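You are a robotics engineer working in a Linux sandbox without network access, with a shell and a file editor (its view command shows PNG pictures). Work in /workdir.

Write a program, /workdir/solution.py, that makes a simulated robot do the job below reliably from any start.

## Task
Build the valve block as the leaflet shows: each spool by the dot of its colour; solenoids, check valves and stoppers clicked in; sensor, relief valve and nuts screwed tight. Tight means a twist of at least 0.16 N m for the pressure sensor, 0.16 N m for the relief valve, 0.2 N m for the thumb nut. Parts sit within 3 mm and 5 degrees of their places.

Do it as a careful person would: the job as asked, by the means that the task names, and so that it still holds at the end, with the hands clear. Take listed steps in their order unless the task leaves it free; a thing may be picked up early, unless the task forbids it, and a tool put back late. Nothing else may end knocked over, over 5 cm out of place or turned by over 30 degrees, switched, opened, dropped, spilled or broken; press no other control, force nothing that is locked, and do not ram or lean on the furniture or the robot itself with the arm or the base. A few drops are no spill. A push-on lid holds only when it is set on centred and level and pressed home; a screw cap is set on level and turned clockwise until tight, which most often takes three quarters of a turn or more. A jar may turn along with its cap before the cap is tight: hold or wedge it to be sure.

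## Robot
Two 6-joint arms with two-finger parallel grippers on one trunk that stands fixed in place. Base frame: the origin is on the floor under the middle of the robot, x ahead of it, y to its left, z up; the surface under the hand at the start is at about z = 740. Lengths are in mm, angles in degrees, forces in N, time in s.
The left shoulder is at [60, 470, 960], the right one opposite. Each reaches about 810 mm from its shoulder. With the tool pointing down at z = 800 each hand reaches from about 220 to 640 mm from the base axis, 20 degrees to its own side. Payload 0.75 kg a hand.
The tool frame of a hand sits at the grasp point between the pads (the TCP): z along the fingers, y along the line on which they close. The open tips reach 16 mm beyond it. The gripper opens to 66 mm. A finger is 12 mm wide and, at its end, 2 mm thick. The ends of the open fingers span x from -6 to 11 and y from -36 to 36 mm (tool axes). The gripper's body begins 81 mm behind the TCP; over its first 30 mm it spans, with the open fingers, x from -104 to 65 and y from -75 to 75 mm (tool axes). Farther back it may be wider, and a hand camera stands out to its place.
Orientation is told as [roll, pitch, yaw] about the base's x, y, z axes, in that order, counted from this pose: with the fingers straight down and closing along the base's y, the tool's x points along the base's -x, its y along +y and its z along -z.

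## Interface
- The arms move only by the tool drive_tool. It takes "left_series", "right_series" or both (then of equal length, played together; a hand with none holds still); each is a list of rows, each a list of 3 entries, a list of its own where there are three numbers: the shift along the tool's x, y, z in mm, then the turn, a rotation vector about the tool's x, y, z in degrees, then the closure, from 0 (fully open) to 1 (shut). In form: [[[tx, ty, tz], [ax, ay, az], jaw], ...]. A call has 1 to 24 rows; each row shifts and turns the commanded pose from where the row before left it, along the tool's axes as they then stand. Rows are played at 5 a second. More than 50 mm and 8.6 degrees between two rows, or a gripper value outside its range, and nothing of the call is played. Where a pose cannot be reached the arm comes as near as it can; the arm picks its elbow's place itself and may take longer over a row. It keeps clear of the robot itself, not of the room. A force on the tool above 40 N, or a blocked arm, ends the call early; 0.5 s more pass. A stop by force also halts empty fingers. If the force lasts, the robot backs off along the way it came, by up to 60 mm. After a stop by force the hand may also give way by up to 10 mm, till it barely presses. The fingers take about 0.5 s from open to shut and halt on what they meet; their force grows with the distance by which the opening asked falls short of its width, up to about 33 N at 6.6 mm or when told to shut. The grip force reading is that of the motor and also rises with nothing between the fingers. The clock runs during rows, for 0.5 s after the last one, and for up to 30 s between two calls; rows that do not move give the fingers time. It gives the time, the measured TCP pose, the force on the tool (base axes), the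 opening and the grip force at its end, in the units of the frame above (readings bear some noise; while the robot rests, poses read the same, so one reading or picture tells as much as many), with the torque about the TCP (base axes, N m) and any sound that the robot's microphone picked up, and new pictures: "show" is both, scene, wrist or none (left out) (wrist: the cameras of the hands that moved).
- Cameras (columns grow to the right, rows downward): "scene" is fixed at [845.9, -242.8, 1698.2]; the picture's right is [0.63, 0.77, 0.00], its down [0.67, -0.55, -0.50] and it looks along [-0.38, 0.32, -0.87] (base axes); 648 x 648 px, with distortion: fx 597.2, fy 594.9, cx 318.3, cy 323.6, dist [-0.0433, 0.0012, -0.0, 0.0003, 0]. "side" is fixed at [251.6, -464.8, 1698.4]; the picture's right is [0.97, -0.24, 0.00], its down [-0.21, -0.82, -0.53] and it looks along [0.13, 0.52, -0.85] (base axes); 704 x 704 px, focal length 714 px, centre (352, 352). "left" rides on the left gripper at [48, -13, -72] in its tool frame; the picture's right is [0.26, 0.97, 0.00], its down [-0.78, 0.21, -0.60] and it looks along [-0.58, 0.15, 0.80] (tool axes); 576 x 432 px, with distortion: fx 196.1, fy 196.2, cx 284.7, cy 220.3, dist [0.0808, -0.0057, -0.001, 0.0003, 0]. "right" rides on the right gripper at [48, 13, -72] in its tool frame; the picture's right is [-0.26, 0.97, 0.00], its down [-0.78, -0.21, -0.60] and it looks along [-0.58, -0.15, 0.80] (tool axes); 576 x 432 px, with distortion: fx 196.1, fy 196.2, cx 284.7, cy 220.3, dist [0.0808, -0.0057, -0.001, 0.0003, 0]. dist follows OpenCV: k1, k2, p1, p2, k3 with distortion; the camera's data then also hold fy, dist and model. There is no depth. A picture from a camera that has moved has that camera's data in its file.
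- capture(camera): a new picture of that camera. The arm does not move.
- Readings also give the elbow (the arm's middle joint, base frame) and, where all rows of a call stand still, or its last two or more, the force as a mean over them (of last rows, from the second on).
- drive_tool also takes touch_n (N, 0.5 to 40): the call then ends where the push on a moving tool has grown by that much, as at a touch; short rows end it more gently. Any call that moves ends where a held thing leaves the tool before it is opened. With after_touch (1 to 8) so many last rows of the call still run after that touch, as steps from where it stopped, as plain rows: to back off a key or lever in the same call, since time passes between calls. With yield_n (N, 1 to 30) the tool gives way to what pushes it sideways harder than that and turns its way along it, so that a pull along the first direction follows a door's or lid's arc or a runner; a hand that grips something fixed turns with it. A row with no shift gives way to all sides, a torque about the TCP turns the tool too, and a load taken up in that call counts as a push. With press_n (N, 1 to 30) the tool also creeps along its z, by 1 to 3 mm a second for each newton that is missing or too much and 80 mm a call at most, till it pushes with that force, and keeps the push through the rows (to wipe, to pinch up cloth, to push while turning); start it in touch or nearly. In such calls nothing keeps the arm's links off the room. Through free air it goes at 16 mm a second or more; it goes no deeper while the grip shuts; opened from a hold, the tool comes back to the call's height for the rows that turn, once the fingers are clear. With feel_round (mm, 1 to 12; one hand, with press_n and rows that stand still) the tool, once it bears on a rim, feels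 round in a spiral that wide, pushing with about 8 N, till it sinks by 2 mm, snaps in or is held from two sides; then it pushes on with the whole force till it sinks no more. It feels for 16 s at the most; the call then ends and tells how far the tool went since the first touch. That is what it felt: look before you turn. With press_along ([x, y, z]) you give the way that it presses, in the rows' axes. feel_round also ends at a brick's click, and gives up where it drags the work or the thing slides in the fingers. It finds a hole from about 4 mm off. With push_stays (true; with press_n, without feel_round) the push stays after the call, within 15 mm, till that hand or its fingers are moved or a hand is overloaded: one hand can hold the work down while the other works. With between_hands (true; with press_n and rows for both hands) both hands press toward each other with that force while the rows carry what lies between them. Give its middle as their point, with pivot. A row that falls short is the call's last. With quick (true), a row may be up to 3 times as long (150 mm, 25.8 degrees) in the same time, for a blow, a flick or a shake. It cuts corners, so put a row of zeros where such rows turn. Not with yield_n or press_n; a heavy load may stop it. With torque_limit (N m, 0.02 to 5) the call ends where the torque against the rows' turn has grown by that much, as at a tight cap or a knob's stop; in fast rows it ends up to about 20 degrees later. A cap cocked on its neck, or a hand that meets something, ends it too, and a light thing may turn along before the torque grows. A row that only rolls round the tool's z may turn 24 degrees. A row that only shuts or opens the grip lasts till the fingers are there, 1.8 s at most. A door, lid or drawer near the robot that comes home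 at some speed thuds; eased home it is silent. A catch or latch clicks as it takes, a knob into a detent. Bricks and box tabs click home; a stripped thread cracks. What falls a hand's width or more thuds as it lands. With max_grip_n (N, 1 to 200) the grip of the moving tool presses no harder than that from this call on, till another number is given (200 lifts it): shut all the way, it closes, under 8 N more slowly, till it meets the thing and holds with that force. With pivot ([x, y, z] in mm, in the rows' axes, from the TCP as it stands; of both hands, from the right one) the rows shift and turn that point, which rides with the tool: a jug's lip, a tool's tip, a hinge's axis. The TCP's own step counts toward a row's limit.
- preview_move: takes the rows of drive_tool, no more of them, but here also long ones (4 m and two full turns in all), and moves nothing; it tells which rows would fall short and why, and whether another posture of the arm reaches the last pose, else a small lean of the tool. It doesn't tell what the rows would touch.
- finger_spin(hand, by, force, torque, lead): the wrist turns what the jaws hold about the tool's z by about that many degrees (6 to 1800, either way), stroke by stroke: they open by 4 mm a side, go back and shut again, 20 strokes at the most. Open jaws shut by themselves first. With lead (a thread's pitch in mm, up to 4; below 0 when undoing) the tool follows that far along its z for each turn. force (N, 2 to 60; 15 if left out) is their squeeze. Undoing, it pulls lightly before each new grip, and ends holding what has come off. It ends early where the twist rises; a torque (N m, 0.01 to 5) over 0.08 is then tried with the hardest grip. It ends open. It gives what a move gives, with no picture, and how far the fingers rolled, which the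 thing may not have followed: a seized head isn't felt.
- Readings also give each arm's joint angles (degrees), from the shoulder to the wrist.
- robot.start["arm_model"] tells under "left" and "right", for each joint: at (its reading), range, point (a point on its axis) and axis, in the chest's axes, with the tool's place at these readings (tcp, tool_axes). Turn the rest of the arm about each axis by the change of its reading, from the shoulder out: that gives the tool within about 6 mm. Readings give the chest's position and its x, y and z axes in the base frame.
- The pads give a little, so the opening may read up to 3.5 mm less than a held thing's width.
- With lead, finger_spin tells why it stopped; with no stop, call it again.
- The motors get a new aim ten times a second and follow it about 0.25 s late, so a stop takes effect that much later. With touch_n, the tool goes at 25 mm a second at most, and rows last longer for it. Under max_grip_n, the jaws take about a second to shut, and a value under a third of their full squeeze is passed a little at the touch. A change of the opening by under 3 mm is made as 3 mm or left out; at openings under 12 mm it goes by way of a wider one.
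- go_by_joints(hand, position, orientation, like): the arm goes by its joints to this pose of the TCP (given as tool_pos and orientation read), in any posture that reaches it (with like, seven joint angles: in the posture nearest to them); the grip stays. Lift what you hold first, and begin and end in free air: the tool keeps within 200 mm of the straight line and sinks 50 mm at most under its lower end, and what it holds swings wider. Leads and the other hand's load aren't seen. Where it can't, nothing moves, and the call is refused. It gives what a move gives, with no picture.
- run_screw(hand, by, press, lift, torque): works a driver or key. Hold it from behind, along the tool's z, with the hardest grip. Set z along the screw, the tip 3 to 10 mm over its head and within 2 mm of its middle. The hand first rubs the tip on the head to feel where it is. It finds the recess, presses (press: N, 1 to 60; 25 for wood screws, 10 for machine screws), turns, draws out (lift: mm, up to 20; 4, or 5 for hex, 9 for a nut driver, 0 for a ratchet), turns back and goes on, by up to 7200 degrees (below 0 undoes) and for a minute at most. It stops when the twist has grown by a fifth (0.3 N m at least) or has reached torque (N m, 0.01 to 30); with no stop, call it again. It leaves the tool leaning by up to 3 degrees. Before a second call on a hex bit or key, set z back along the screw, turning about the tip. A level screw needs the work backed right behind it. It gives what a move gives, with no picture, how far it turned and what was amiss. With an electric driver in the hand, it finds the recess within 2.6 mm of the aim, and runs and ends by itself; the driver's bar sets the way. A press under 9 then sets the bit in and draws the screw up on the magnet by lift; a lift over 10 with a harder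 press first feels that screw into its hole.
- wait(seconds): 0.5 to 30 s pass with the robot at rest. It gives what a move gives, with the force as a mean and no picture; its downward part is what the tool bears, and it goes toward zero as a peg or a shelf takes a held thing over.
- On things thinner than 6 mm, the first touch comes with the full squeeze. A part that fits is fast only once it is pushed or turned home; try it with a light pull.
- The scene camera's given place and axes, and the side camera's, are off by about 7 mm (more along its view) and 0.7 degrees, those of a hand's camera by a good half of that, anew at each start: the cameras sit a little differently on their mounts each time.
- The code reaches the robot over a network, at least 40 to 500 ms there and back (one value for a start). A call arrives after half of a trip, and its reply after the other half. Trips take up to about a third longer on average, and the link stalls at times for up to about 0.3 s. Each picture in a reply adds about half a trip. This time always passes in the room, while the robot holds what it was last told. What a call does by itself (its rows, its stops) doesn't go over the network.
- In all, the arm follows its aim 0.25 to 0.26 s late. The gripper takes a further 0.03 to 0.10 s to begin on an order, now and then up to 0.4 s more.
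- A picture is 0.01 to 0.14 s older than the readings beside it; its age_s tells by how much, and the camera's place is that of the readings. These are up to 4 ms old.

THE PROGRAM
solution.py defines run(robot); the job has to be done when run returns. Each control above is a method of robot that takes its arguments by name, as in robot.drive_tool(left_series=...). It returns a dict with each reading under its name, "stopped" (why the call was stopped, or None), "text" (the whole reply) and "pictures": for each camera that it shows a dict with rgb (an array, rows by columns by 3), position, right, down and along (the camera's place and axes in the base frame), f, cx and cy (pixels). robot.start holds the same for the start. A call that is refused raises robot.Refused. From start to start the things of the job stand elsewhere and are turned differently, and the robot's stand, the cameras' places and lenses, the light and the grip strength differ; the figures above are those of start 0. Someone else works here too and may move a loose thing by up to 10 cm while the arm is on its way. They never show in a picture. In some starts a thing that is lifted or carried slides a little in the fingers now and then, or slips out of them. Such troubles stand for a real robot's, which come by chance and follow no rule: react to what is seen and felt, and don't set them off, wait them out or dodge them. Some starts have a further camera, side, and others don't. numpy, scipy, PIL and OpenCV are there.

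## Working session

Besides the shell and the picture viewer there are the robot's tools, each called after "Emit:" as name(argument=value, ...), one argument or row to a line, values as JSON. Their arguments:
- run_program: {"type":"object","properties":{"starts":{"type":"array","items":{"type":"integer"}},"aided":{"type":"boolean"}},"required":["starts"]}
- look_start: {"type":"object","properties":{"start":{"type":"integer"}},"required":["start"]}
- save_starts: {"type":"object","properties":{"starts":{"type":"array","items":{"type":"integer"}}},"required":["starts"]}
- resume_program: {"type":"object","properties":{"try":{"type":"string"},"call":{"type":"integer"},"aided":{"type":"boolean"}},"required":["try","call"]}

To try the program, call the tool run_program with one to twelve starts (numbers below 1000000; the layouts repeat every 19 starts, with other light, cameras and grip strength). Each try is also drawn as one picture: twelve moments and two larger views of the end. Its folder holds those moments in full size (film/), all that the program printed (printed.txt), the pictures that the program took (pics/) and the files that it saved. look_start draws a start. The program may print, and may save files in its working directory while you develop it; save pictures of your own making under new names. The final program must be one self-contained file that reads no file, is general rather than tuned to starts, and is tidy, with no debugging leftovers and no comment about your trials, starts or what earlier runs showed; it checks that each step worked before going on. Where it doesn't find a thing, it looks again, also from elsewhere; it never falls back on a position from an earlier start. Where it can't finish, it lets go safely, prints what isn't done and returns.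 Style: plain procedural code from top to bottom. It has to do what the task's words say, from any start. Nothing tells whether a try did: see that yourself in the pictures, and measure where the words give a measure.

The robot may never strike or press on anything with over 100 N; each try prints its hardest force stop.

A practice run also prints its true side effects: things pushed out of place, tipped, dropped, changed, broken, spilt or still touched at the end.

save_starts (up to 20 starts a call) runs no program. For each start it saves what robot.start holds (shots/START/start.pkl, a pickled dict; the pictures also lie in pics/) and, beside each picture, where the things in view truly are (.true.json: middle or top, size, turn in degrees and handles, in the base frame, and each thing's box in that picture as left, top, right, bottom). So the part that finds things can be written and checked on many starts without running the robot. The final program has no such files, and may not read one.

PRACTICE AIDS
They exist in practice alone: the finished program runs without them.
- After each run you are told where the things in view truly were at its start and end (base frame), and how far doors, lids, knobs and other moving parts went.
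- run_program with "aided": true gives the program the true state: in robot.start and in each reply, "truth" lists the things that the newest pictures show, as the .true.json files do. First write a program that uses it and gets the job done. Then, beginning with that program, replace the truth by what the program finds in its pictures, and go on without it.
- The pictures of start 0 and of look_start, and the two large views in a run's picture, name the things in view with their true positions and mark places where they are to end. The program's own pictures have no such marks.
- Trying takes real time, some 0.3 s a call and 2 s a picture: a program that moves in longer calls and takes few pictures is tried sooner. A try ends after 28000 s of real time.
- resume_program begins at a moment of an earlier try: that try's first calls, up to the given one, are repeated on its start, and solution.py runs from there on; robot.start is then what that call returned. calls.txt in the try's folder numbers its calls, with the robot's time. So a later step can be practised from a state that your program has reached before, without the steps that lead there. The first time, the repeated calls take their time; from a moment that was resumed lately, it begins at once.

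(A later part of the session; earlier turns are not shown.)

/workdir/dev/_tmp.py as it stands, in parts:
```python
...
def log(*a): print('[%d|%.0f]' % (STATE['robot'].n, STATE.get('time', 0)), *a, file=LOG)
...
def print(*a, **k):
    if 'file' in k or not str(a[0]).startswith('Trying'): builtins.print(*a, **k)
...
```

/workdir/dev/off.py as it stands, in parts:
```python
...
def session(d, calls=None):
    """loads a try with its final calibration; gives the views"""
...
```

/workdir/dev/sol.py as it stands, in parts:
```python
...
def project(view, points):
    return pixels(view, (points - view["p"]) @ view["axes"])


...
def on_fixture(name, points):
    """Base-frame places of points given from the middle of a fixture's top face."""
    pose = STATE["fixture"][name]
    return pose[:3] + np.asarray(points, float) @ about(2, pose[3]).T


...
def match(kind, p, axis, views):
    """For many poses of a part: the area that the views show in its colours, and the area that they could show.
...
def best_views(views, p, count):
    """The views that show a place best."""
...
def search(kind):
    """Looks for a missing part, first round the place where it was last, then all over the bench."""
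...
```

```bash
cd /workdir && cat src/40_parts.py
```

```text
# ---------------------------------------------------------------- the shape of the parts

def stack(kind):
    """Lower ends, upper ends, radii and colours of a part's cylinders; heights count from its middle."""
    key = ("stack", kind)
    if key not in STATE:
        tops, radii, colours = zip(*SHAPES[kind]["stack"])
        tops = np.array(tops, float)
        STATE[key] = (np.append(0, tops[:-1]) - tops[-1] / 2, tops - tops[-1] / 2, np.array(radii, float),
                      np.array([CLASSES.index(colour) for colour in colours]))
    return STATE[key]


def half_length(kind):
    return SHAPES[kind]["stack"][-1][0] / 2


def frames(kind, p, axis, eye):
    """For parts seen from an eye: axes toward the eye (up for the strap), sideways and along, and the angle of view."""
    toward = unit(eye - p) if kind != "strap" else UP
    along = (toward * axis).sum(-1, keepdims=True)
    front = unit(toward - along * axis + 1e-7 * cross(axis, np.array([0.3, 0.5, 0.8])))
    return np.stack([front, cross(axis, front), axis + 0 * front], -2), np.degrees(np.arccos(np.clip(along[..., 0], -1, 1)))


def cast_strap(part, origin, directions):
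    frame = frames("strap", part["p"], part["axis"], None)[0]
    start, way = (origin - part["p"]) @ frame.T, directions @ frame.T + 1e-9
    distance = (np.linspace(-0.5, 0.5, 7) * STRAP_THICKNESS - start[..., :1]) / way[..., :1]
    side, along = (np.abs(start[..., k, None] + distance * way[..., k, None]) for k in (1, 2))
    solid = np.hypot(np.maximum(side - 4, 0), np.maximum(along - 97, 0)) < 11
    for y, radius in STRAP_HOLES:
        solid &= np.hypot(side, along - y) > radius
    distance = np.where(solid, distance, np.inf).min(-1)
    return distance, CLASSES.index("blue") * np.isfinite(distance)


def cast(part, origin, directions):
    """How far lines run till they meet a part (infinite if they don't), and the colour there (0 if they don't)."""
    if part["kind"] == "strap":
        return cast_strap(part, origin, directions)
    low, high, radii, colours = stack(part["kind"])
    origin = origin - part["p"]
    height, rise = origin @ part["axis"], directions @ part["axis"] + 1e-9
    start, way = origin - height[..., None] * part["axis"], directions - rise[..., None] * part["axis"]
    speed = (way * way).sum(-1) + 1e-12
    nearest = -(start * way).sum(-1) / speed
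    room = (radii ** 2 - ((start + nearest[..., None] * way) ** 2).sum(-1, keepdims=True)) / speed[..., None]
    chord = np.sqrt(np.maximum(room, 0))
    ends = [(end - height[..., None]) / rise[..., None] for end in (low, high)]
    entry = np.maximum(np.minimum(*ends), nearest[..., None] - chord)
    entry[(room <= 0) | (entry > np.minimum(np.maximum(*ends), nearest[..., None] + chord))] = np.inf
    distance, colour = entry.min(-1), colours[entry.argmin(-1)]
    met = np.isfinite(distance)
    gone = np.where(met, distance, 0)
    level, radius = height + gone * rise, np.linalg.norm(start + gone[..., None] * way, axis=-1)
    for end, hole in zip((low[0], high[-1]), SHAPES[part["kind"]]["holes"]):
        colour = np.where((np.abs(level - end) < 0.01) & (radius < hole), CLASSES.index("hole"), colour)
    return distance, colour * met


def rims(kind):
    """Points on the sharp edges of a part, in its own frame, and the edges' directions there."""
    key = ("rims", kind)
    if key not in STATE:
        points, tangents = [], []
        if kind == "strap":
            circle = ring(20)[:, [2, 0, 1]]
            flat = [circle * radius + UP * y for y, radius in STRAP_HOLES] + [circle * 11 + np.sign(circle.round(6)) * [0, 4, 97]]
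            flat += [np.array([(0, 15 * side, z) for z in np.arange(-90, 91, 7.5)]) for side in (1, -1)]
            ways = [cross(np.array([1.0, 0, 0]), circle)] * (len(flat) - 2) + [UP + 0 * flat[-1]] * 2
            points = [line + [x * STRAP_THICKNESS, 0, 0] for line in flat for x in (0.5, -0.5)]
            tangents = [way for way in ways for _ in range(2)]
        else:
            low, high, radii, _ = stack(kind)
            circles = {(round(z, 2), r) for ends in (low, high) for z, r in zip(ends, radii)}
            for z, r in sorted(circles | set(zip((low[0], high[-1]), SHAPES[kind]["holes"]))):
                circle = ring(2 * int(r * 1.2))
                points.append(circle * r + UP * z)
                tangents.append(cross(UP, circle))
        STATE[key] = np.concatenate(points), np.concatenate(tangents)
    return STATE[key]


def hull_points(part):
    return part["p"] + rims(part["kind"])[0] @ frames(part["kind"], part["p"], part["axis"], part["p"] + UP)[0]


def template(kind):
    """Points spread over the face that a part shows from each angle of view, with their colours and the area of each."""
    key = ("template", kind)
    if key not in STATE:
        part, size, rows = {"kind": kind, "p": np.zeros(3), "axis": UP}, half_length(kind) + 10, []
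        spread = (np.arange(2400)[:, None] * [0.7548777, 0.5698403] % 1 * 2 - 1) * [16, size]
        for angle in np.arange(0, 181, 10) if kind != "strap" else [90]:
            toward = about(1, angle) @ UP
            aims = spread @ np.array([[0, 1, 0], cross(toward, np.array([0.0, 1, 0]))])
            if kind == "strap":
                aims = aims[np.isfinite(cast({**part, "axis": np.array([1.0, 0, 0])}, aims[:, ::-1] + UP * 50, -UP)[0])]
                points, colour = aims + [STRAP_THICKNESS / 2, 0, 0], np.full(len(aims), CLASSES.index("blue"))
            else:
                distance, colour = cast(part, toward * 220, unit(aims - toward * 220))
                points = toward * 220 + unit(aims - toward * 220)[colour > 0] * distance[colour > 0, None]
                colour = colour[colour > 0]
            take = np.arange(110) % len(points)
            rows.append((points[take], colour[take], 64 * size * len(points) / len(spread) / len(take)))
        STATE[key] = [np.array(column * (19 // len(rows))) for column in zip(*rows)]
    return STATE[key]


def part_edges(part, view):
    """Points on a part's outline and on the borders between its colours: place, pixel, normal, colours in and out."""
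    frame = frames(part["kind"], part["p"], part["axis"], view["p"])[0]
    away = (view["p"] - part["p"]) @ frame[0]
    points, tangents = ([a] for a in rims(part["kind"]))
    for low, high, radius, _ in zip(*stack(part["kind"])):
        for side in (1, -1) if away > radius and part["kind"] != "strap" else ():
            z = np.arange(low + 1.2, high - 0.5, 2.5)[:, None]
            points.append(np.array([radius / away, side * np.sqrt(1 - (radius / away) ** 2), 0]) * radius + UP * z)
            tangents.append(UP + 0 * z)
    points, tangents = part["p"] + np.concatenate(points) @ frame, np.concatenate(tangents) @ frame
    line = points - view["p"]
    across = unit(cross(line, tangents))
    reach, colour = cast(part, view["p"], unit(line + np.array([-0.15, 0.15, -1.3, 1.3])[:, None, None] * across))
    keep = ((reach[:2].min(0) > np.linalg.norm(line, axis=1) - 1.5) & (colour[0] != colour[1])
            & (colour[:2] == colour[2:]).all(0))
    flip = np.where((colour[:2] == CLASSES.index("hole")).any(0) & (colour[:2] > 0).all(0), colour[0] == CLASSES.index("hole"), reach[3] < reach[2])
    points, tangents, across, colour, flip = points[keep], tangents[keep], across[keep], colour[:2, keep], flip[keep]
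    uv, ahead, beside = project(view, points + 0.1 * np.array([0 * across, tangents, np.where(flip[:, None], -across, across)]))
    normal = unit((ahead - uv)[:, ::-1] * [1, -1])
    normal *= np.sign(((beside - uv) * normal).sum(1, keepdims=True))
    return (points, uv, normal) + tuple(np.where(flip, colour[::-1], colour))


# ---------------------------------------------------------------- finding the parts

def pixel_index(view, uv):
    """Flat indices of the pixels nearest to places in a picture."""
    height, width = view["rgb"].shape[:2]
    return (np.minimum(np.maximum(uv[..., 1] + 0.5, 0), height - 1).astype(np.int32) * width
            + np.minimum(np.maximum(uv[..., 0] + 0.5, 0), width - 1).astype(np.int32))


def part_pixels(view, part):
    points = hull_points(part)
    along = (points - part["p"]) @ part["axis"]
    if part["kind"] == "strap":
        return outline(view, points, 1)
    mask = 0
    for low, high, radius, _ in zip(*stack(part["kind"])):
        thin = np.linalg.norm(points - part["p"] - along[:, None] * part["axis"], axis=1) < radius + 0.1
        mask = mask | outline(view, points[thin & (along > low - 0.1) & (along < high + 0.1)], 1)
    return mask


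def free_pixels(view, others):
    """The pixels that are taken neither by the robot nor by the other parts."""
    taken = view["hidden"].copy()
    taken[[0, -1]] = taken[:, [0, -1]] = 1
    for part in others:
        if in_picture(view, project(view, part["p"]), -150):
            taken |= part_pixels(view, part)
    view["free"] = taken == 0
    return view


def before_fixtures(view, points, index):
    """Tells for points at some pixels whether they lie in front of the table and the fixtures."""
    return ((points - view["p"].astype(np.float32)) ** 2).sum(-1) < (view["depth"].take(index) + 2.0) ** 2


def match(kind, p, axis, views):
    """For many poses of a part: the area that the views show in its colours, and the area that they could show.

    Something unknown may hide it in one view out of three or more.
    """
    points, colours, areas = template(kind)
    shown, possible = [], 0
    for view in views:
        frame, angle = frames(kind, p, axis, view["p"])
        row = np.round(angle / 10).astype(int)
        world = (p[:, None] + points[row] @ frame).astype(np.float32)
        index = pixel_index(view, project(view, world))
        value = evidence(view).take(colours[row] * view["free"].size + index)
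        free = view["free"].take(index) & before_fixtures(view, world, index)
        shiny = (colours == CLASSES.index("steel"))[row]
        weight = free * np.where(shiny, 0.4, 1.0) * areas[row, None]
        shown.append((weight * np.maximum(value, np.where(shiny, -50, -100))).sum(1) / 100)
        possible = possible + (weight * np.where(value == 0, 0.3, 1.0)).sum(1)
    return (np.sum(shown, 0) - 0.8 * np.minimum(np.min(shown, 0), 0) * (len(views) > 2)) / len(views), possible / len(views)


def gap_below(kind, p, axis):
    """How far parts in these poses float above the table and fixtures; negative where they sink into them."""
    if kind == "strap":
        under = p[:, None] + axis[:, None] * np.arange(-100, 101, 8.0)[:, None] - UP * STRAP_THICKNESS / 2
    else:
        low, high, radii, _ = stack(kind)
        down = unit(axis * axis[:, 2:] - UP + [1e-6, 0, 0])
        along = np.linspace(low, high, 3).T
        under = p[:, None, None] + axis[:, None, None] * along[..., None] + down[:, None, None] * radii[:, None, None]
        under = under.reshape(len(p), -1, 3)
    return (under[..., 2] - height_at(STATE["heights"], under)).min(1)


def oddness(kind, p, axis):
    """How unlikely it is that parts rest in these poses, from 0 up."""
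    gap = gap_below(kind, p, axis)
    pocket = (axis[:, 2] > 0.98) & (height_at(STATE["heights"], p) > TABLE_Z + 14)
    gap = np.where(pocket & (gap < 0), np.minimum(gap + 14, 0), gap)
    tilt = np.degrees(np.arccos(np.clip(np.abs(axis[:, 2]), 0, 1)))
    return (np.minimum(np.abs(gap) / 25, 1.5) + np.minimum(np.minimum(tilt, 90 - tilt) / 150, 0.1)
            + 0.05 * (axis[:, 2] < -0.5))


def best_views(views, p, count):
    """The views that show a place best."""
    around, rated = p + np.vstack([ring(4) * 9, UP * 8]), []
    for k, view in enumerate(views):
        uv = project(view, around)
        if in_picture(view, uv, 2).any():
            seen = (in_picture(view, uv, 2) & ~unseen(view, uv) & in_sight(STATE["heights"], around, view["p"])).mean()
            if seen > 0.5:
                rated.append((view["camera"] not in SIDE, np.linalg.norm(view["p"] - p) / view["f"][0] / seen ** 3, k))
    good = [views[k] for _, coarse, k in sorted(rated) if coarse < 3.2][:count]
    return good[:2] + [view for view in good[2:] if view["camera"] in SIDE]


def climb(kind, p, axis, views, sizes):
    """Random search from the best of some poses of a part. Gives the part with its merit."""
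    random, area = np.random.default_rng(0), template(kind)[2].mean() * 110
    turning = 150 / half_length(kind)
    for size in tuple(sizes) + (0,):
        shown, possible = match(kind, p, axis, views)
        merit = shown - 0.5 * area * oddness(kind, p, axis)
        best = np.argsort(-merit)[:3]
        if size:
            p, axis = np.repeat(p[best], 14, 0), np.repeat(axis[best], 14, 0)
            jump = random.normal(size=(2, len(p), 3)) * size * (np.arange(len(p)) % 14 > 0)[:, None]
            jump[:, 1::2, 2] = 0
            jump[1, 1::2] *= np.abs(axis[1::2, 2:]) < 0.99
            p, axis = p + jump[0] * 2.5, unit(axis + jump[1] * np.radians(turning))
    k = best[0]
    return {"kind": kind, "p": p[k], "axis": axis[k], "merit": merit[k], "share": merit[k] / max(possible[k], 0.3 * area)}


def piece_height(kind, colours):
    """How far from a part's middle its piece in some colours lies."""
    low, high, radii, own = stack(kind)
    return np.average((low + high) / 2, weights=(high - low) * radii * np.isin(own, colours))


def guesses(kind, colours, places):
    """Poses of a part in which its piece in some colours lies at one of some places: the upright ones, and the others."""
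    lying = np.vstack([-UP, ring(16), unit(ring(12) + UP * 0.7), unit(ring(10) - UP * 0.35)])
    for axes in (UP[None], lying) if kind != "strap" else (ring(72)[:36],):
        p, axes = (places[:, None] - piece_height(kind, colours) * axes).reshape(-1, 3), np.tile(axes, (len(places), 1))
        if kind == "strap":
            p, axes = (p + axes * np.arange(-60, 61, 15.0)[:, None, None]).reshape(-1, 3), np.tile(axes, (9, 1))
        likely = oddness(kind, p, axes) < 0.26
        if likely.any():
            yield p[likely], axes[likely]


def blobs(view, colours, least, most):
    """Patches of some colours that nothing explains yet: coarseness of the view there, pixel, place on the bench."""
    mask = (evidence(view)[colours].max(0) > 55) & view["free"] & (view["bench"] > 0)
    _, _, stats, middles = cv2.connectedComponentsWithStats(cv2.morphologyEx(mask.astype(np.uint8), cv2.MORPH_OPEN, np.ones((3, 3))))
    if len(stats) < 2:
        return []
    places = on_level(view, middles[1:], TABLE_Z + 18)
    scale = np.linalg.norm(places - view["p"], axis=1) / view["f"][0]
    area = stats[1:, 4] * scale ** 2
    cut = ~in_picture(view, middles[1:], 15) | unseen(view, middles[1:, None] + ring(6)[:, :2] * 12).any(1)
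    return [(scale[k] + 60 / area[k] + cut[k], middles[k + 1], places[k])
            for k in np.nonzero((area > least) & (area < most) & (scale < 2.6) & within_reach(places))[0]]


def explain(kinds, colours, view, pixel, place, views):
    """The parts that could lie behind a patch of colour, the likeliest first."""
    ray = rays(view, pixel)
    places = view["p"] + ray * ((TABLE_Z + np.arange(4, 100, 4.0) - view["p"][2]) / min(ray[2], -0.05))[:, None]
    near = [view] + [other for other in best_views(views, place, 3) if other is not view][:2]
    first = [climb(kind, p, axes, near, (1,)) for kind in kinds for p, axes in guesses(kind, colours, places)]
    best = max(first, key=lambda part: part["merit"], default={"share": 0})
    if best["share"] < 0.03:
        return []
    anchor = best["p"] + best["axis"] * piece_height(best["kind"], colours)
    near, places = best_views(views, anchor, 4) or [view], anchor + np.vstack([0 * UP, np.eye(3) * 5, np.eye(3) * -5])
    second = [best] + [climb(kind, p, axes, near, (1,)) for kind in kinds for p, axes in guesses(kind, colours, places)]
    top = max(part["merit"] for part in second)
    found = [{**climb(part["kind"], part["p"][None], part["axis"][None], near, (1.5, 1, 0.6, 0.3)), "views": near}
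             for part in second if part["merit"] > 0.5 * top]
    return sorted(found, key=lambda part: -part["merit"])


def find_parts(views, known, wanted, doubtful=(), centre=np.zeros(3), reach=np.inf):
    """Finds further parts of the wanted kinds (so many of each) among the unexplained patches near a place."""
    wanted, found, doubtful = dict(wanted), [], list(doubtful)
    for view in views:
        free_pixels(view, known)

    def accept(part):
        wanted[part["kind"]] -= 1
        found.append(part)
        for view in views:
            if in_picture(view, project(view, part["p"]), -150):
                view["free"] &= part_pixels(view, part) == 0
        for other in doubtful:
            if np.linalg.norm(other["p"] - part["p"]) < half_length(part["kind"]) + 80:
                other.update(climb(other["kind"], other["p"][None], other["axis"][None], other["views"], ()))

    for names, least, most in ((("blue",), 900, 1e5), (("orange",), 50, 900), (("blue",), 50, 2000), (("plum", "red"), 50, 1200),
                               (("yellow", "brass"), 50, 1500), (("black",), 170, 2500)):
        colours, tried = [CLASSES.index(name) for name in names], []
        kinds = [kind for kind in wanted if np.isin(stack(kind)[3], colours).any() and (kind == "strap") == (least > 500)]
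        if not any(wanted[kind] > 0 for kind in kinds):
            continue
        seeds = [(view,) + blob for view in views for blob in blobs(view, colours, least, most)
                 if np.linalg.norm(blob[2][:2] - centre[:2]) < reach]
        for view, _, pixel, place in sorted(seeds, key=lambda seed: seed[1]):
            open_kinds = [kind for kind in kinds if wanted[kind] > 0]
            ray = rays(view, pixel)
            again = sum(np.linalg.norm(cross(spot - view["p"], ray)) < 14 for spot in tried)
            if not open_kinds or not view["free"].take(pixel_index(view, pixel)) or again > 1:
                continue
            options = explain(open_kinds, colours, view, pixel, place, views)
            tried.append(options[0]["p"] if options else place)
            if options and options[0]["share"] > 0.45 and len(options[0]["views"]) > 1 and not any(
                    overlap(options[0], other) for other in known + found):
                accept(options[0])
            else:
                doubtful += options
    for _ in range(len(doubtful)):
        doubtful.sort(key=lambda part: part["merit"] * max(part["share"], 0) * (len(part["views"]) > 1 or 0.6))
        part = doubtful.pop()
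        if part["share"] > 0.2 and wanted[part["kind"]] > 0 and not any(overlap(part, other) for other in known + found):
            accept(part)
    return found


def overlap(one, other):
    """Whether the cores of two parts run through each other."""
    cores = [part["p"] + part["axis"] * np.linspace(-1, 1, 15)[:, None] * (half_length(part["kind"]) - 6) for part in (one, other)]
    return np.linalg.norm(cores[0][:, None] - cores[1], axis=2).min() < 8


def found_edges(part, view, reach):
    """The edges of a part that a view shows: point, pixel found, normal and weight."""
    points, uv, normal, inner, outer = part_edges(part, view)
    offsets = np.arange(-reach - 2, reach + 2.01, 0.5)
    line = uv[:, None] + normal[:, None] * offsets[:, None]
    index, strength = pixel_index(view, line), evidence(view).reshape(len(CLASSES), -1)
    inside = (strength[inner[:, None], index] - strength[outer[:, None], index] * (outer > 0)[:, None]) / 100.0
    step = ndimage.convolve1d(inside, [-1, -1, -1, -1, 0, 1, 1, 1, 1], axis=1)[:, 4:-4] / 4
    colour = np.sqrt(sample(view["rgb"], line).astype(np.float32))
    slope = np.linalg.norm(ndimage.gaussian_filter1d(colour, 1.2, axis=1, order=1), axis=2)[:, 4:-4]
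    value = slope * np.clip(step, 0, 1) * view["free"].ravel()[index][:, 4:-4]
    k = np.clip(value.argmax(1), 1, value.shape[1] - 2)
    a, b, c = (value[np.arange(len(k)), k + d] for d in (-1, 0, 1))
    offset = offsets[k + 4] + np.clip(0.25 * (a - c) / np.minimum(a - 2 * b + c, -1e-6), -0.5, 0.5)
    free = np.take_along_axis(view["free"].ravel()[index], k[:, None] + [1, 4, 7], 1).all(1)
    good = ((b >= np.maximum(a, c)) & (b > 0.05) & free & (points[:, 2] > height_at(STATE["heights"], points) - 0.5)
            & before_fixtures(view, points, index[:, len(offsets) // 2]))
    return points[good], (uv + normal * offset[:, None])[good], normal[good], np.minimum(b[good] / 0.3, 1)


def fit_part(part, views, reaches, prior):
    """Moves a part onto its edges in the views. The prior gives further misses for trial places and axes."""
    p, axis, steps = part["p"], part["axis"], np.vstack([np.zeros(5), np.eye(5) * 0.01])
    for reach in reaches:
        scales = [np.linalg.norm(view["p"] - p) / view["f"][0] for view in views]
        edges = [found_edges({**part, "p": p, "axis": axis}, view, np.ceil(max(reach / scale, 1.5)))
                 for view, scale in zip(views, scales)]
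        across, x = np.array(square_to(axis)), np.zeros(5)
        for _ in range(3):
            tried = x + steps
            turns = turn(tried[:, 3:] @ across)
            misses = [prior(p + tried[:, :3], turns @ axis)]
            weights = [np.ones(misses[0].shape[1])]
            for view, scale, (points, found, normal, weight) in zip(views, scales, edges):
                moved = p + tried[:, None, :3] + (points - p) @ back(turns)
                misses.append(((project(view, moved) - found) * normal).sum(2) * scale)
                weights.append(weight / (1 + (misses[-1][0] / max(0.25 * reach, 0.5 * scale)) ** 2)
                               * 25 / max(weight.sum(), 25) / (0.2 + 0.6 * scale) ** 2)
            miss, weight = np.hstack(misses), np.concatenate(weights)
            slope = (miss[1:] - miss[0]).T / 0.01
            information = slope.T @ (slope * weight[:, None]) + np.diag([0.02] * 3 + [0.004] * 2)
            x = x - np.linalg.solve(information, slope.T @ (weight * miss[0]))
        p, axis = p + x[:3], turn(x[3:] @ across) @ axis
    return {**part, "p": p, "axis": axis}


def refine(part, views):
    """The exact pose of a resting part. One that nearly stands or lies level is taken to do so."""
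    kind = part["kind"]

    def resting(weight, level):
        def prior(p, axis):
            tilt = np.degrees(axis[:, :2] if abs(axis[0, 2]) > 0.7 else axis[:, 2:])
            gap = gap_below(kind, p[:1], axis[:1]) + p[:, 2] - p[0, 2]
            return np.column_stack([tilt * level, gap * weight * (abs(gap[0]) < 5)])
        return prior

    part = fit_part(part, views, (4, 2.5, 1.5), resting(0.4, 0.03))
    tilt = angle_between(part["axis"], UP)
    if min(tilt, abs(tilt - 90), 180 - tilt) < min(110 / half_length(kind), 8):
        part = fit_part(part, views, (1.5,), resting(4.0, 2.0))
    return rated(part, views)


def rated(part, views):
    """A part with the share of it that looks right in some views, and how much of it they could show."""
    shown, possible = match(part["kind"], part["p"][None], part["axis"][None], views)
    return {**part, "share": shown[0] / max(possible[0], 1.0), "seen": possible[0] / (template(part["kind"])[2].mean() * 110)}
```

```bash
cd /workdir && cat ed.py mk.py e0.py build.py tr.py seg.py li.py; cat dev/trace.py; ls runs 2>/dev/null | tail; ls
```

```text
def sub(f,a,b):
    f='/workdir/'+f; s=open(f).read(); assert a in s,(f,a); open(f,'w').write(s.replace(a,b,1))
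def fn(f,name,new):
    """replaces a top-level function"""
    import re
    f='/workdir/'+f; s=open(f).read(); m=re.search(r'^def %s\(.*?(?=^\S|\Z)'%name,s.replace('\ndef %s('%name,'\ndef %s('%name),re.S|re.M)
    i=s.index('def %s('%name); m=re.search(r'\n\n\n(?=\S)',s[i:]); j=i+m.start() if m else len(s.rstrip())
    open(f,'w').write(s[:i]+new.strip('\n')+s[j:] if new.strip() else s[:i]+s[j:].lstrip('\n'))
import sys,subprocess
open('/workdir/dev/_tmp.py','w').write(''.join(open('/workdir/dev/'+f).read()+'\n' for f in ['devbase.py','trace.py',sys.argv[1]]))
subprocess.run(['python3','build.py','dev/_tmp.py'])
import glob,sys
body=''.join(open(f).read() for f in sorted(glob.glob('/workdir/src/*.py'))).rstrip()+'\n'
open('/workdir/dev/sol.py','w').write(body)
if len(sys.argv)>1:
    extra='' if sys.argv[1]=='final' else '\n\n'+open(sys.argv[1]).read()
    open('/workdir/solution.py','w').write(body+extra)
import sys,re,collections
run=sys.argv[1]
import glob
for d in sorted(glob.glob(f'runs/{run}_start*'),key=lambda d:int(d.split('start')[1])):
    L=open(d+'/log.txt').read().split('\n'); c=collections.Counter(l.split('TROUBLE ')[1][:44] for l in L if 'TROUBLE' in l)
    n=lambda k: sum(1 for l in L if re.search(r'\] +'+k,l))
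    print(d.split('start')[1],'take',n('take_up'),'feel',n('feel_for'),'press',n('press_home'),'search',n('search'),'insp',n('inspect'),'push',n('push_aside'),'back',n('take_back'),[int(float(l.split()[-2])) for l in L if 'TURNED' in l],dict(c))
import sys,re
# seg.py run start pattern [before] [max]: prints the lines before each match, from the last look_before/put_in on
L=open(f'runs/{sys.argv[1]}_start{sys.argv[2]}/log.txt').read().split('\n'); pat=sys.argv[3]; nb=int(sys.argv[4]) if len(sys.argv)>4 else 10; mx=sys.argv[5] if len(sys.argv)>5 else '0:2'
hits=[i for i,l in enumerate(L) if re.search(pat,l)]; a,b=map(int,mx.split(':'))
for i in hits[a:b]:
    for l in L[max(i-nb,0):i+1]: print(re.sub(r' +',' ',l).replace('; the commanded pose is now the measured','').replace('stopped in row','stop')[:170])
    print()
import sys,re,glob,collections
# insertion statistics: per lead_in the first catch, feel and result
for d in sorted(sum([glob.glob(f'runs/{r}_start*') for r in sys.argv[1:]],[])):
    L=open(d+'/log.txt').read().split('\n')
    for i,l in enumerate(L):
        m=re.search(r'\] +lead_in (\w+) ([a-z ]+) \d',l)
        if not m: continue
        j=next(k for k in range(i+1,len(L)) if '= lead_in' in L[k] or 'TROUBLE' in L[k])
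        seg=L[i-1:j]; feel=[k for k,x in enumerate(seg) if re.search(r'\] +(feel_for|peck)',x)]
        def st(x):
            a=re.search(r' m (\S+) F',x); e=re.search(r' e (\S+) (t\d+)',x); return 'm %s e %s'%(a.group(1) if a else '', ' '.join(e.groups()) if e else '?')
        if feel or 'True' not in L[j]:
            k=feel[0] if feel else len(seg); last=[x for x in seg if ' . ' in x][-1]
            print(d[5:].replace('_start','/'),m.group(2),'|',st(seg[0]),'|',st(seg[k-1]),'| feels',len(feel),st(last),L[j].split()[-1])
# dev only: logs the handling steps
import os, resource
NAMES = {'shift solenoid': 'solenoid', 'oil strainer': 'strainer', 'port stopper': 'stopper', 'thumb nut': 'nut', 'pressure sensor': 'sensor', 'retaining strap': 'strap'}
def tru(r):
    B = STATE['fixture'].get('block')
    if B is None or not r.get('truth'): return
    B0 = np.array([round((B[0] - 45) / 50) * 50 + 45, round(B[1] / 50) * 50, 797.])
    STATE['truth'] = [(NAMES.get(t['name'], t['name']), on_fixture('block', np.array(t['centre']) - B0), t['tilt'], t['yaw']) for t in r['truth']]
    return True
def vs_truth(kind, p):
    c = [t for t in STATE.get('truth', []) if t[0] == kind and np.linalg.norm(t[1] - p) < 40]
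    if not c: return 'nt'
    t = min(c, key=lambda t: np.linalg.norm(t[1] - p)); return 'e %s t%d y%d' % (f1(t[1] - p), t[2], t[3])
def f1(a): return ','.join('%.1f' % x for x in a)
def f0(a): return ','.join('%.0f' % x for x in a)
DEPTH = [0]
def short(a):
    if isinstance(a, dict):
        if 'hand' in a and 'grasp' in a:
            g = grasp(a['part']['kind'], a['grasp']); return '<%s %s %s b%.0f%s%s cost %.0f/%.0f -> %s %s>' % (a['hand'], g['kind'], f0(a['part']['p']), np.degrees(np.arctan2(g['axis'][0], -g['axis'][2])), 'E' if g['axis'][1] else '' if g['usual'] else '*', a['slip'] if a['slip'].any() else '', 0, a['cost'], 'push' if 'shift' in a else 'seat' if a['to seat'] else 'table', f0(a['shift'] if 'shift' in a else a['end']['p']))
        if 'kind' in a: return '<%s %s t%.0f y%.0f%s%s>' % (a['kind'], f0(a['p']), angle_between(a['axis'], UP), np.degrees(np.arctan2(a['axis'][1], a['axis'][0])), ' sh%.2f' % a['share'] if 'share' in a else '', ' sn%.2f' % a['seen'] if 'seen' in a else '')
        if 'cost' in a: return 'NO MOVE'
        return ''
    if isinstance(a, np.ndarray): return f1(a) if a.size < 7 else ''
    if isinstance(a, (float, np.floating)): return '%.1f' % a
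    if isinstance(a, (list, tuple)): return '[%s]' % ' '.join(map(short, a)) if len(a) < 3 and a and short(a[0]) else '[%d]' % len(a)
    return str(a)
def slim(parts): return [{n: p[n] for n in ('kind', 'p', 'axis', 'share', 'sure', 'done') if n in p} for p in parts]
def traced(name):
    f = globals()[name]
    def g(*a, **k):
        log(' ' * DEPTH[0] + name, *[s for s in map(short, a) if s]); DEPTH[0] += 1; STATE['robot'].note = dict(STATE['robot'].note, **{name: 1}); t = time.process_time()
        try: r = f(*a, **k)
        except Trouble as e:
            if not getattr(e, 'logged', 0): log(' ' * DEPTH[0] + 'TROUBLE', e); e.logged = 1
            raise
        finally: DEPTH[0] -= 1; CPU[name] = CPU.get(name, 0) + time.process_time() - t
        if short(r) and r is not None: log(' ' * DEPTH[0] + ' =', name, short(r), vs_truth(r['kind'], r['p']) if isinstance(r, dict) and 'kind' in r else '')
        if name in ('survey', 'search'):
            for p in STATE['loose']: log('   loose', short(p))
        if name == 'survey': pickle.dump((ARM, {k: v for k, v in STATE.items() if k != 'robot' and not isinstance(k, tuple) and k not in ('colour table', 'looks')}), open('cal.pkl', 'wb')); log('rss', resource.getrusage(0).ru_maxrss // 1024, STATE['dots'], STATE['fixture'], STATE['leaflet'])
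        return r
    globals()[name] = g
CPU = {}
_call = call
def call(control, **k):
    hand = k.get('hand') or ('left' if 'left_series' in k else 'right' if 'right_series' in k else None)
    if hand and k.get('show', 'none') != 'none': STATE['robot'].note = dict(STATE['robot'].note, held=ARM[hand]['held'] and {n: v for n, v in ARM[hand]['held'].items() if n != 'origin'}, loose=slim(STATE['loose']), fitted=slim(STATE['fitted']))
    r = _call(control, **k); fresh = tru(r)
    if hand:
        a = ARM[hand]; P, A = pose_now(hand); p, x = tool_pose(hand, a['aim']); B = STATE['fixture'].get('block', np.zeros(4)); h = a['held']
        log(' ' * DEPTH[0] + '.', hand[0], len(k.get(hand + '_series', [])), f1(P - B[:3]), 'm', f1(P - p), 'F', f0(a['force']), 'T%.2f' % a['torque'][2], 'w%.1f' % a['width'], str(r['stopped'])[:90] if r['stopped'] else '', 'SHORT' if 'short by' in r['text'] else '', r.get('heard') or '', 'PIC' if r.get('pictures') else '',
            vs_truth(h['kind'], P + A @ h['p']) if fresh and h else vs_truth(STATE['fitted'][-1]['kind'], STATE['fitted'][-1]['p']) if fresh and STATE['fitted'] and np.linalg.norm(STATE['fitted'][-1]['p'] - P) < 90 else '')
    return r
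_rated = rated
def rated(part, views):
    r = _rated(part, views)
    if 'seat' in part: log(' ' * DEPTH[0] + 'SEATED', short(r))
    return r
_measure = measure
def measure(part, views, others):
    r = _measure(part, views, others)
    if 'dots' in STATE and STATE['robot'].n > STATE.setdefault('n survey', STATE['robot'].n): log(' ' * DEPTH[0] + 'measure', short(r), len(views), vs_truth(r['kind'], r['p']))
    return r
for _n in [n for n in 'survey fetch_early take_back do_step best_move look_before take_up put_down put_in feel_for_hole lead_in screw_tight turning_grasp search inspect review make_room push_aside check_hold press_home final_check'.split() if n in globals()]: traced(_n)
_finish = finish
def finish(*a):
    _finish(*a); log('END rss', resource.getrusage(0).ru_maxrss // 1024, {k: round(v) for k, v in CPU.items()})
real_run = run_src
import builtins
def print(*a, **k):
    if 'file' in k or not str(a[0]).startswith('Trying'): builtins.print(*a, **k)
_screw = screw_tight
def screw_tight(part):
    try: _screw(part)
    finally: log('  TURNED', part['kind'], part['turned'], part['done'])
022_start11
022_start14
022_start15
022_start17
022_start3
022_start4
022_start5
022_start7
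022_start8
022_start9
V.pkl
V2.pkl
V3.pkl
build.py
ck
cl.py
colours.pkl
dev
e_1.py
e_2.py
e_3.py
e_4.py
ed.py
lagrows.pkl
li.py
log.txt
ls_truth.py
mk.py
mont.py
o1.txt
o2.txt
o3.txt
o7.txt
parts0.pkl
pics
runs
seg.py
shots
solution.py
src
st.py
start0
t1.py
t10.py
t11.py
t12.py
t13.py
t14.py
t15.py
t16.py
t17.py
t18.py
t19.py
t2.py
t20.py
t21.py
t22.py
t23.py
t24.py
t25.py
t26.py
t27.py
t28.py
t3.py
t30.py
t31.py
t32.py
t33.py
t34.py
t35.py
t36.py
t37.py
t38.py
t39.py
t4.py
t40.py
t41.py
t42.py
t43.py
t44.py
t45.py
t5.py
t50.py
t51.py
t52.py
t53.py
t54.py
t55.py
t56.py
t57.py
t6.py
t7.py
t8.py
t9.py
tr.py
vcat: e0.py: No such file or directory
```

```bash
cd /workdir && cat dev/e0.py dev/devbase.py | head -80; sed -n 1,60p src/10_geometry.py | grep -n "def " ; grep -n -A22 "^def posture\|^def begin" src/*.py | cut -d- -f3- | head -80; cat t52.py
```

```text
import sys, time, pickle, traceback
sys.path.insert(0, '/workdir/dev')
from rec import Rec
np.set_printoptions(precision=2, suppress=True, linewidth=170)
LOG = open('log.txt', 'w', buffering=1)
def log(*a): print('[%d|%.0f]' % (STATE['robot'].n, STATE.get('time', 0)), *a, file=LOG)
def watchdog(wall=4500):
    import threading, os, faulthandler
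    def watch():
        t0, n, cpu = time.time(), -1, 0
        while True:
            time.sleep(2)
            m = getattr(STATE.get('robot'), 'n', 0)
            if m != n: n, cpu = m, time.process_time()
            if time.process_time() - cpu > 100 or time.time() - t0 > wall:
                print('WATCHDOG', file=LOG); faulthandler.dump_traceback(LOG); os._exit(1)
    threading.Thread(target=watch, daemon=True).start()
run_src = globals().get('run')
def run(robot):
    watchdog()
    try:
        if 'experiment' in globals(): begin(Rec(robot)); experiment()
        else: real_run(Rec(robot))
    except Exception: traceback.print_exc(); traceback.print_exc(file=LOG)
    print('cpu %.0f' % time.process_time(), file=LOG)
3:def unit(v):
8:def about(axis, degrees):
20:def turn(vector):
25:def turn_vector(matrix):
29:def back(matrix):
33:def apply(matrix, vector):
37:def cross(a, b):
41:def square_to(axis):
47:def angle_between(a, b):
51:def tool_axes(yaw, pitch=0.0):
57:def arm_points(hand, q):
src/10_geometry.py:73:def posture(hand, p, axes):
    """Joint angles that give a tool pose, NaN where it lies out of reach."""
    s = -SIDE[hand]
    w = p - HAND_LENGTH * axes[..., 2] - STATE["shoulder"][hand]
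    swing = np.degrees(np.arctan2(w[..., 1], w[..., 0]))
    out, up = np.hypot(w[..., 0], w[..., 1]), w[..., 2]
    far, upper = np.hypot(out, up), np.linalg.norm(UPPER_ARM)
    cosine = (upper ** 2 + far ** 2 - FOREARM ** 2) / (2 * upper * far)
    lean = np.arctan2(out, up) - np.arccos(np.where(np.abs(cosine) <= 1, cosine, np.nan))
    droop = np.degrees(np.arctan2(upper * np.cos(lean) - up, out - upper * np.sin(lean)))
    shoulder = np.degrees(lean - np.arctan2(UPPER_ARM[0], UPPER_ARM[2]))
    m = back(about(2, swing) @ about(1, droop)) @ axes @ FLANGE.T
    return np.stack([s * swing, shoulder, droop - shoulder + 90,
                     s * np.degrees(np.arctan2(m[..., 1, 0], -m[..., 2, 0])),
                     np.degrees(np.arccos(np.clip(m[..., 0, 0], -1, 1))),
                     s * np.degrees(np.arctan2(m[..., 0, 1], m[..., 0, 2]))], -1)


def slack(hand, q):
    """Degrees left to the nearest limit of the usable joint range; negative outside of it."""
    read = q - ARM[hand]["error"][:6]
    room = np.minimum(np.minimum(read, q) - JOINT_LOW, JOINT_HIGH - read).min(-1)
    return np.where(np.isnan(room), -999.0, room)

src/20_motion.py:134:def postures(hand, p, axes):
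    path = posture(hand, p, axes)
    if np.isnan(path).any():
        raise Trouble("the way leads out of reach")
    return path


def home_in(hand, p, axes, point, tolerance, above=UP):
    """Comes down to a tool pose with every joint under way, up to three times, till a point of the tool hits its place."""
    arm, heights = ARM[hand], np.array([16.0, 8.5, 3.5, 1.0, 0.0])
    path = postures(hand, p + above * heights[:, None], axes)
    way = np.where(path[-1] - path[-3] < -1e-3, -1.0, 1.0)
    path -= way * np.maximum([0.7, 0.7, 0.7, 1.2, 1.2, 1.2] - (path[-1] - path[0]) * way, 0) * heights[:, None] / heights[0]
    for attempt, gain in enumerate((0.9, 0.6, 0.0)):
        steer(hand, path[[2, 0, 0, 1, 2, 3, 4] if attempt else [0, 0, 1, 2, 3, 4]])
        now, off = pose_now(hand), np.clip(joints_now(hand) - arm["aim"], -0.8, 0.8)
        if attempt == 0:
            arm["friction"] = np.clip(arm["friction"] - 0.1 * off * way, FRICTION - 0.15, FRICTION + 0.2)
        if np.linalg.norm((now[0] + now[1] @ point - p - axes @ point) * [1, 1, 0.3]) < tolerance * (1 + 0.3 * attempt):
            break
        arm["trim"] = arm["trim"] + gain * off



src/30_fixtures.py:238:def begin(robot):
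    start = robot.start
    STATE.clear()
    STATE.update({"robot": robot, "fixture": {}, "sightings": [], "gain": {}, "lens": {}, "loose": [], "fitted": [], "click": -1.0,
                  "counts": dict(COUNTS), "last seen": {}, "looks": [], "failed": {}, "searches": 0,
                  "random": np.random.default_rng(0),
                  "camera error": {camera: np.zeros(6) for camera in start["pictures"] if camera not in SIDE},
                  "shoulder": {hand: np.array([0.0, 0.0, start["chest position"][2]]) + start["arm_model"][hand]["point"][1]
                               for hand in SIDE}})
    for hand in SIDE:
        ARM[hand] = {"error": np.zeros(12), "jaw": 0.0, "held": None, "calibrated": False, "friction": FRICTION.copy(), "trim": np.zeros(6)}
    take_readings(start)
    for arm in ARM.values():
        arm.update(order=arm["read"].copy(), aim=arm["read"].copy(), way=np.zeros(6))


import sys,re; sys.path.insert(0,'dev')
from off import *
def desc(p): return '%s %s t%.0f sh%.2f'%(p['kind'],','.join('%.0f'%x for x in p['p']),angle_between(p['axis'],UP),p['share'])
def one(d):
    s=int(d.split('start')[1]); n=max(int(re.match(r'\[(\d+)',l).group(1)) for l in open(d+'/log.txt') if ' rss ' in l and 'END' not in l)
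    V,L=session(d,range(1,n+1)); V=[v for v in V if any(x["camera"]==v["camera"] for x in STATE["sightings"])]
    STATE['loose']=[]; STATE['fitted']=[]; t=time.process_time()
    add_parts(V,['strap'])
    for v in V: v.pop('evidence',None)
    (first_parts if 'first_parts' in globals() else lambda V: add_parts(V,COUNTS))(V)
    T=[x for x in to_mine(truth(s%19)) if x['kind'] in COUNTS]; out=[]; left=list(STATE['loose'])
    for x in T:
        c=[p for p in left if p['kind']==x['kind'] and np.linalg.norm(p['p']-x['p'])<12]
        if c: left=but(left,c[0])
        else: out.append('MISS %s %s t%d'%(x['kind'],','.join('%.0f'%a for a in x['p']),x['tilt']))
    for k in ('sensor','relief valve'):
        if not of_kind(left,k): out.append('MISS '+k)
    print(d[5:],'%.0fs'%(time.process_time()-t),'; '.join(out),'|','; '.join(('' if p['kind'] in('sensor','relief valve') else 'WRONG ')+desc(p).replace('relief valve','rv').replace('sensor','se') for p in left),flush=True)
if __name__=='__main__':
    from multiprocessing import Pool
    D=[d for a in sys.argv[1:] for d in sorted(glob.glob('runs/'+a))]
    with Pool(2) as P: P.map(one,D,1)
```

```bash
cd /workdir && cat runs/02[12]_start*/log.txt | grep -E "\] +measure" | python3 -c "
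import sys,re,collections,numpy as np
D=collections.defaultdict(list)
for l in sys.stdin:
    m=re.search(r'measure <([a-z ]+) .* sh(\S+) sn(\S+)> (\d) e (\S+)',l)
    if m and int(m.group(4))>1 and np.linalg.norm(eval(m.group(5)))<4: D[m.group(1)].append((float(m.group(2)),float(m.group(3))))
for k,v in D.items():
    v=np.array(v); print(k,len(v),np.percentile(v[:,0],[0,2,10,50]).round(2),np.percentile(v[:,1],[0,2,10,50]).round(2))
"; ls runs/022_start17 runs/022_start17/pics | head -30
```

```text
stopper 95 [0.37 0.44 0.5  0.59] [0.8  0.84 0.96 1.01]
solenoid 217 [0.14 0.25 0.4  0.53] [0.68 0.82 0.96 1.2 ]
red spool 68 [0.28 0.29 0.33 0.44] [0.53 0.54 0.57 0.63]
blue spool 84 [0.23 0.26 0.31 0.49] [0.35 0.5  0.57 0.66]
strap 19 [0.66 0.67 0.7  0.74] [0.64 0.65 0.71 0.75]
nut 40 [0.54 0.55 0.58 0.65] [0.94 0.98 1.01 1.05]
check valve 174 [0.27 0.33 0.4  0.53] [0.65 0.67 0.78 0.85]
strainer 34 [0.15 0.26 0.39 0.46] [0.56 0.61 0.69 0.81]
sensor 2 [0.56 0.56 0.57 0.59] [0.85 0.85 0.85 0.86]
runs/022_start17:
cal.pkl
calls.txt
film
film.png
log.pkl
log.txt
my
pics
printed.txt
solution.py

runs/022_start17/pics:
000_left.json
000_left.png
000_right.json
000_right.png
000_scene.json
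000_scene.png
000_side.json
000_side.png
006_scene.json
006_scene.png
007_side.json
007_side.png
008_left.json
008_left.png
010_left.json
010_left.png
012_left.json
```

```bash
cd /workdir && cat dev/off.py | head -70; cat > t58.py <<'E'
import sys,re; sys.path.insert(0,'dev')
from off import *
d='runs/022_start17'
n=max(int(re.match(r'\[(\d+)',l).group(1)) for l in open(d+'/log.txt') if ' rss ' in l and 'END' not in l)
V,L=session(d,range(1,n+1))
out=[]
for sy in (-1,1):
    c=on_fixture('block',[0,sy*150,-45])
    for v in [v for v in best_views(V,c,2)]:
        im=v['rgb'].copy(); k=4; uv=project(v,c); x0,y0=np.clip(uv-70,0,[576-140,432-140]).astype(int)
        im=cv2.resize(im[y0:y0+140,x0:x0+140],None,fx=k,fy=k,interpolation=cv2.INTER_CUBIC)
        im=np.clip((im/255.)**0.6*255,0,255).astype(np.uint8)
        P=on_fixture('block',[[65,sy*100,-45],[65,sy*150,-45],[-65,sy*150,-45],[-65,sy*100,-45]])
        pts=np.concatenate([np.linspace(a,b,12) for a,b in zip(P,P[1:])])
        for q in (project(v,pts)-[x0,y0]+0.5)*k: cv2.circle(im,tuple(q.astype(int)),1,(255,0,0),-1)
        out.append(im)
cv2.imwrite('v/pl.png',np.vstack([np.hstack(out[:2]),np.hstack(out[2:])])[...,::-1])
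E
python3 build.py && python3 t58.py
```

```text
import os; os.environ['OPENBLAS_NUM_THREADS']='1'
import sys,pickle,time,json,glob; sys.path.insert(0,'/workdir/dev')
from sol import *; import sol
from rec import load, rgb
np.set_printoptions(precision=2,suppress=True,linewidth=170)
class Fake:
    def __init__(s,st): s.start=st
def shot(s):
    d=pickle.load(open(f'/workdir/shots/{s}/start.pkl','rb')); begin(Fake(d)); return d
def truth(s):
    seen={}
    for f in glob.glob(f'/workdir/shots/{s}/pics/*.true.json'):
        for t in json.load(open(f))['things']: seen[(t['name'],tuple(t['centre']))]=t
    return list(seen.values())
def pic(p): return dict(p,rgb=rgb(p))
def save(a,n='a'): cv2.imwrite(f'/workdir/v/{n}.png',np.ascontiguousarray(a[:,:,::-1]))
def tile(ims,cols):
    h=max(i.shape[0] for i in ims); w=max(i.shape[1] for i in ims); W=np.zeros((h*((len(ims)+cols-1)//cols),w*cols,3),np.uint8)
    for k,i in enumerate(ims): W[k//cols*h:k//cols*h+i.shape[0],k%cols*w:k%cols*w+i.shape[1]]=i
    return W
def session(d, calls=None):
    """loads a try with its final calibration; gives the views"""
    L=load(d); A,S=pickle.load(open(d+'/cal.pkl','rb')); STATE.clear(); ARM.update(A); STATE.update(S)
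    for k in [k for k in STATE if isinstance(k,tuple)]: del STATE[k]
    for a in ARM.values(): a['calibrated']=True
    V=[]
    for e in L:
        take_readings(e['rep'])
        if calls is not None and e['n'] not in calls: continue
        for c,p in e['rep']['pictures'].items():
            v=make_view(pic(p),c); v['n']=e['n']; v['note']=e['note']; v['truth']=e['rep'].get('truth'); V.append(v)
    return V,L
NAMES={'shift solenoid':'solenoid','oil strainer':'strainer','port stopper':'stopper','thumb nut':'nut','pressure sensor':'sensor','retaining strap':'strap'}
def truth_parts(L):
    seen={}
    for e in L:
        for t in e['rep'].get('truth') or []: seen[(t['name'],tuple(t['centre']))]=t
    return list(seen.values())
def to_mine(T):
    """truth entries in the calibrated frame"""
    B=STATE['fixture']['block']; B0=np.array([round((B[0]-45)/50)*50+45,round(B[1]/50)*50,797.])
    return [dict(t,kind=NAMES.get(t['name'],t['name']),p=on_fixture('block',np.array(t['centre'])-B0)) for t in T]
def crop(v,tg,k=3,half=40,up=UP):
    d=unit(tg-v['p']); r=unit(np.cross(d,up+[1e-3,0,0])); u=np.cross(r,d)
    g=np.arange(-half,half,1/k); X=tg+g[None,:,None]*r-g[:,None,None]*u
    return cv2.remap(v['rgb'],project(v,X).astype(np.float32),None,cv2.INTER_CUBIC),X
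def overlay(v,part,k=4,half=40,up=UP):
    im,X=crop(v,part['p'],k,half,up); t,c=cast(part,v['p'],unit(X-v['p'])); t=np.minimum(t,1e4)
    e=(c!=np.roll(c,1,0))|(c!=np.roll(c,1,1))|(np.abs(t-np.roll(t,1,0))>3)|(np.abs(t-np.roll(t,1,1))>3)
    o=im.copy(); o[e]=(255,255,255); return im,o
```

View /workdir/v/pl.png

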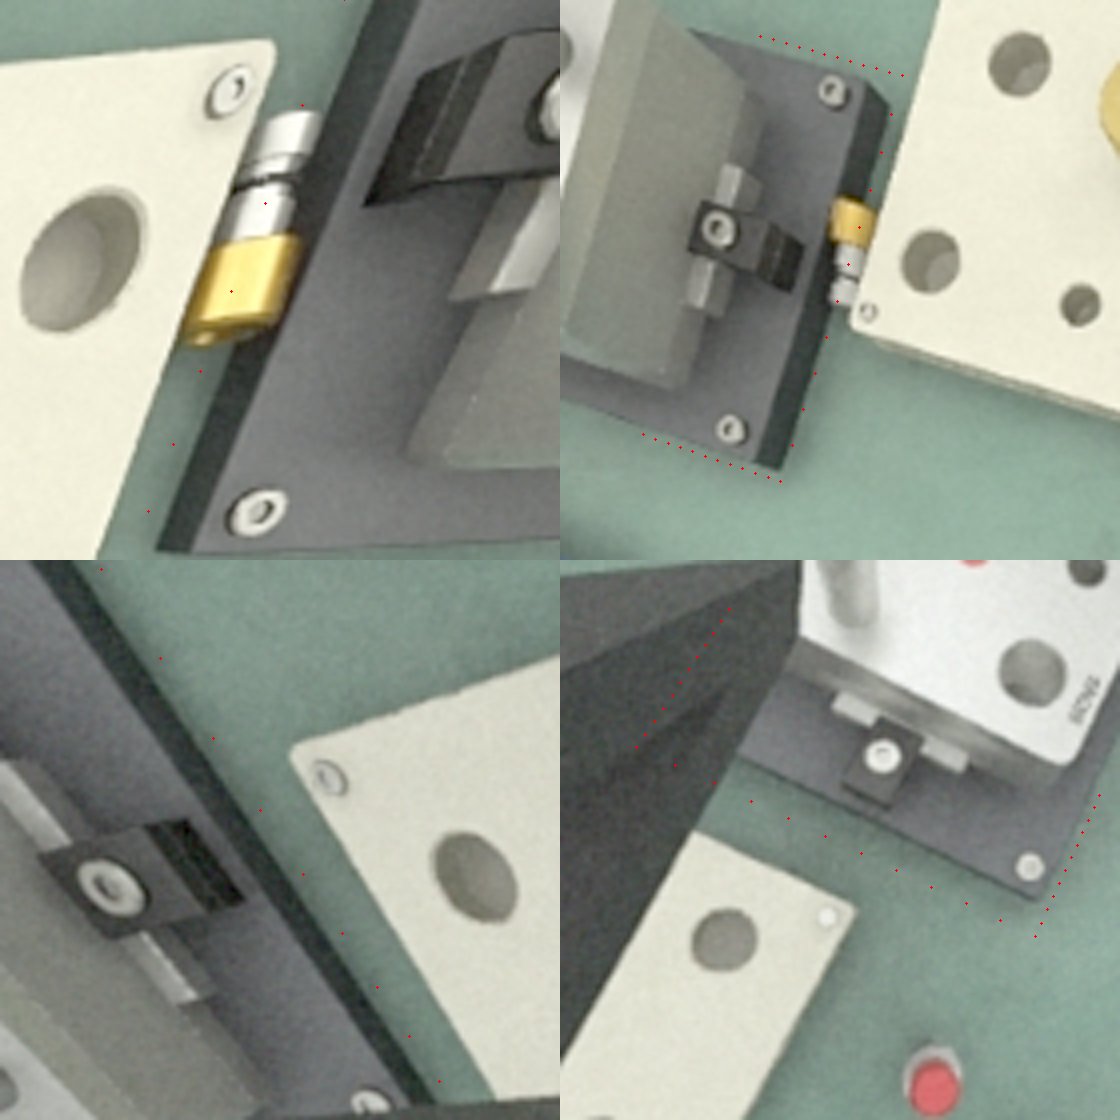

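```bash
cd /workdir && sed -i 's/\[\[65,sy\*100,-45\],\[65,sy\*150,-45\],\[-65,sy\*150,-45\],\[-65,sy\*100,-45\]\]/[[60,sy*100,-45],[60,sy*140,-45],[-60,sy*140,-45],[-60,sy*100,-45]]/; s/,1,(255,0,0)/,2,(255,0,0)/' t58.py && python3 t58.py
```

```text
(no output)
```

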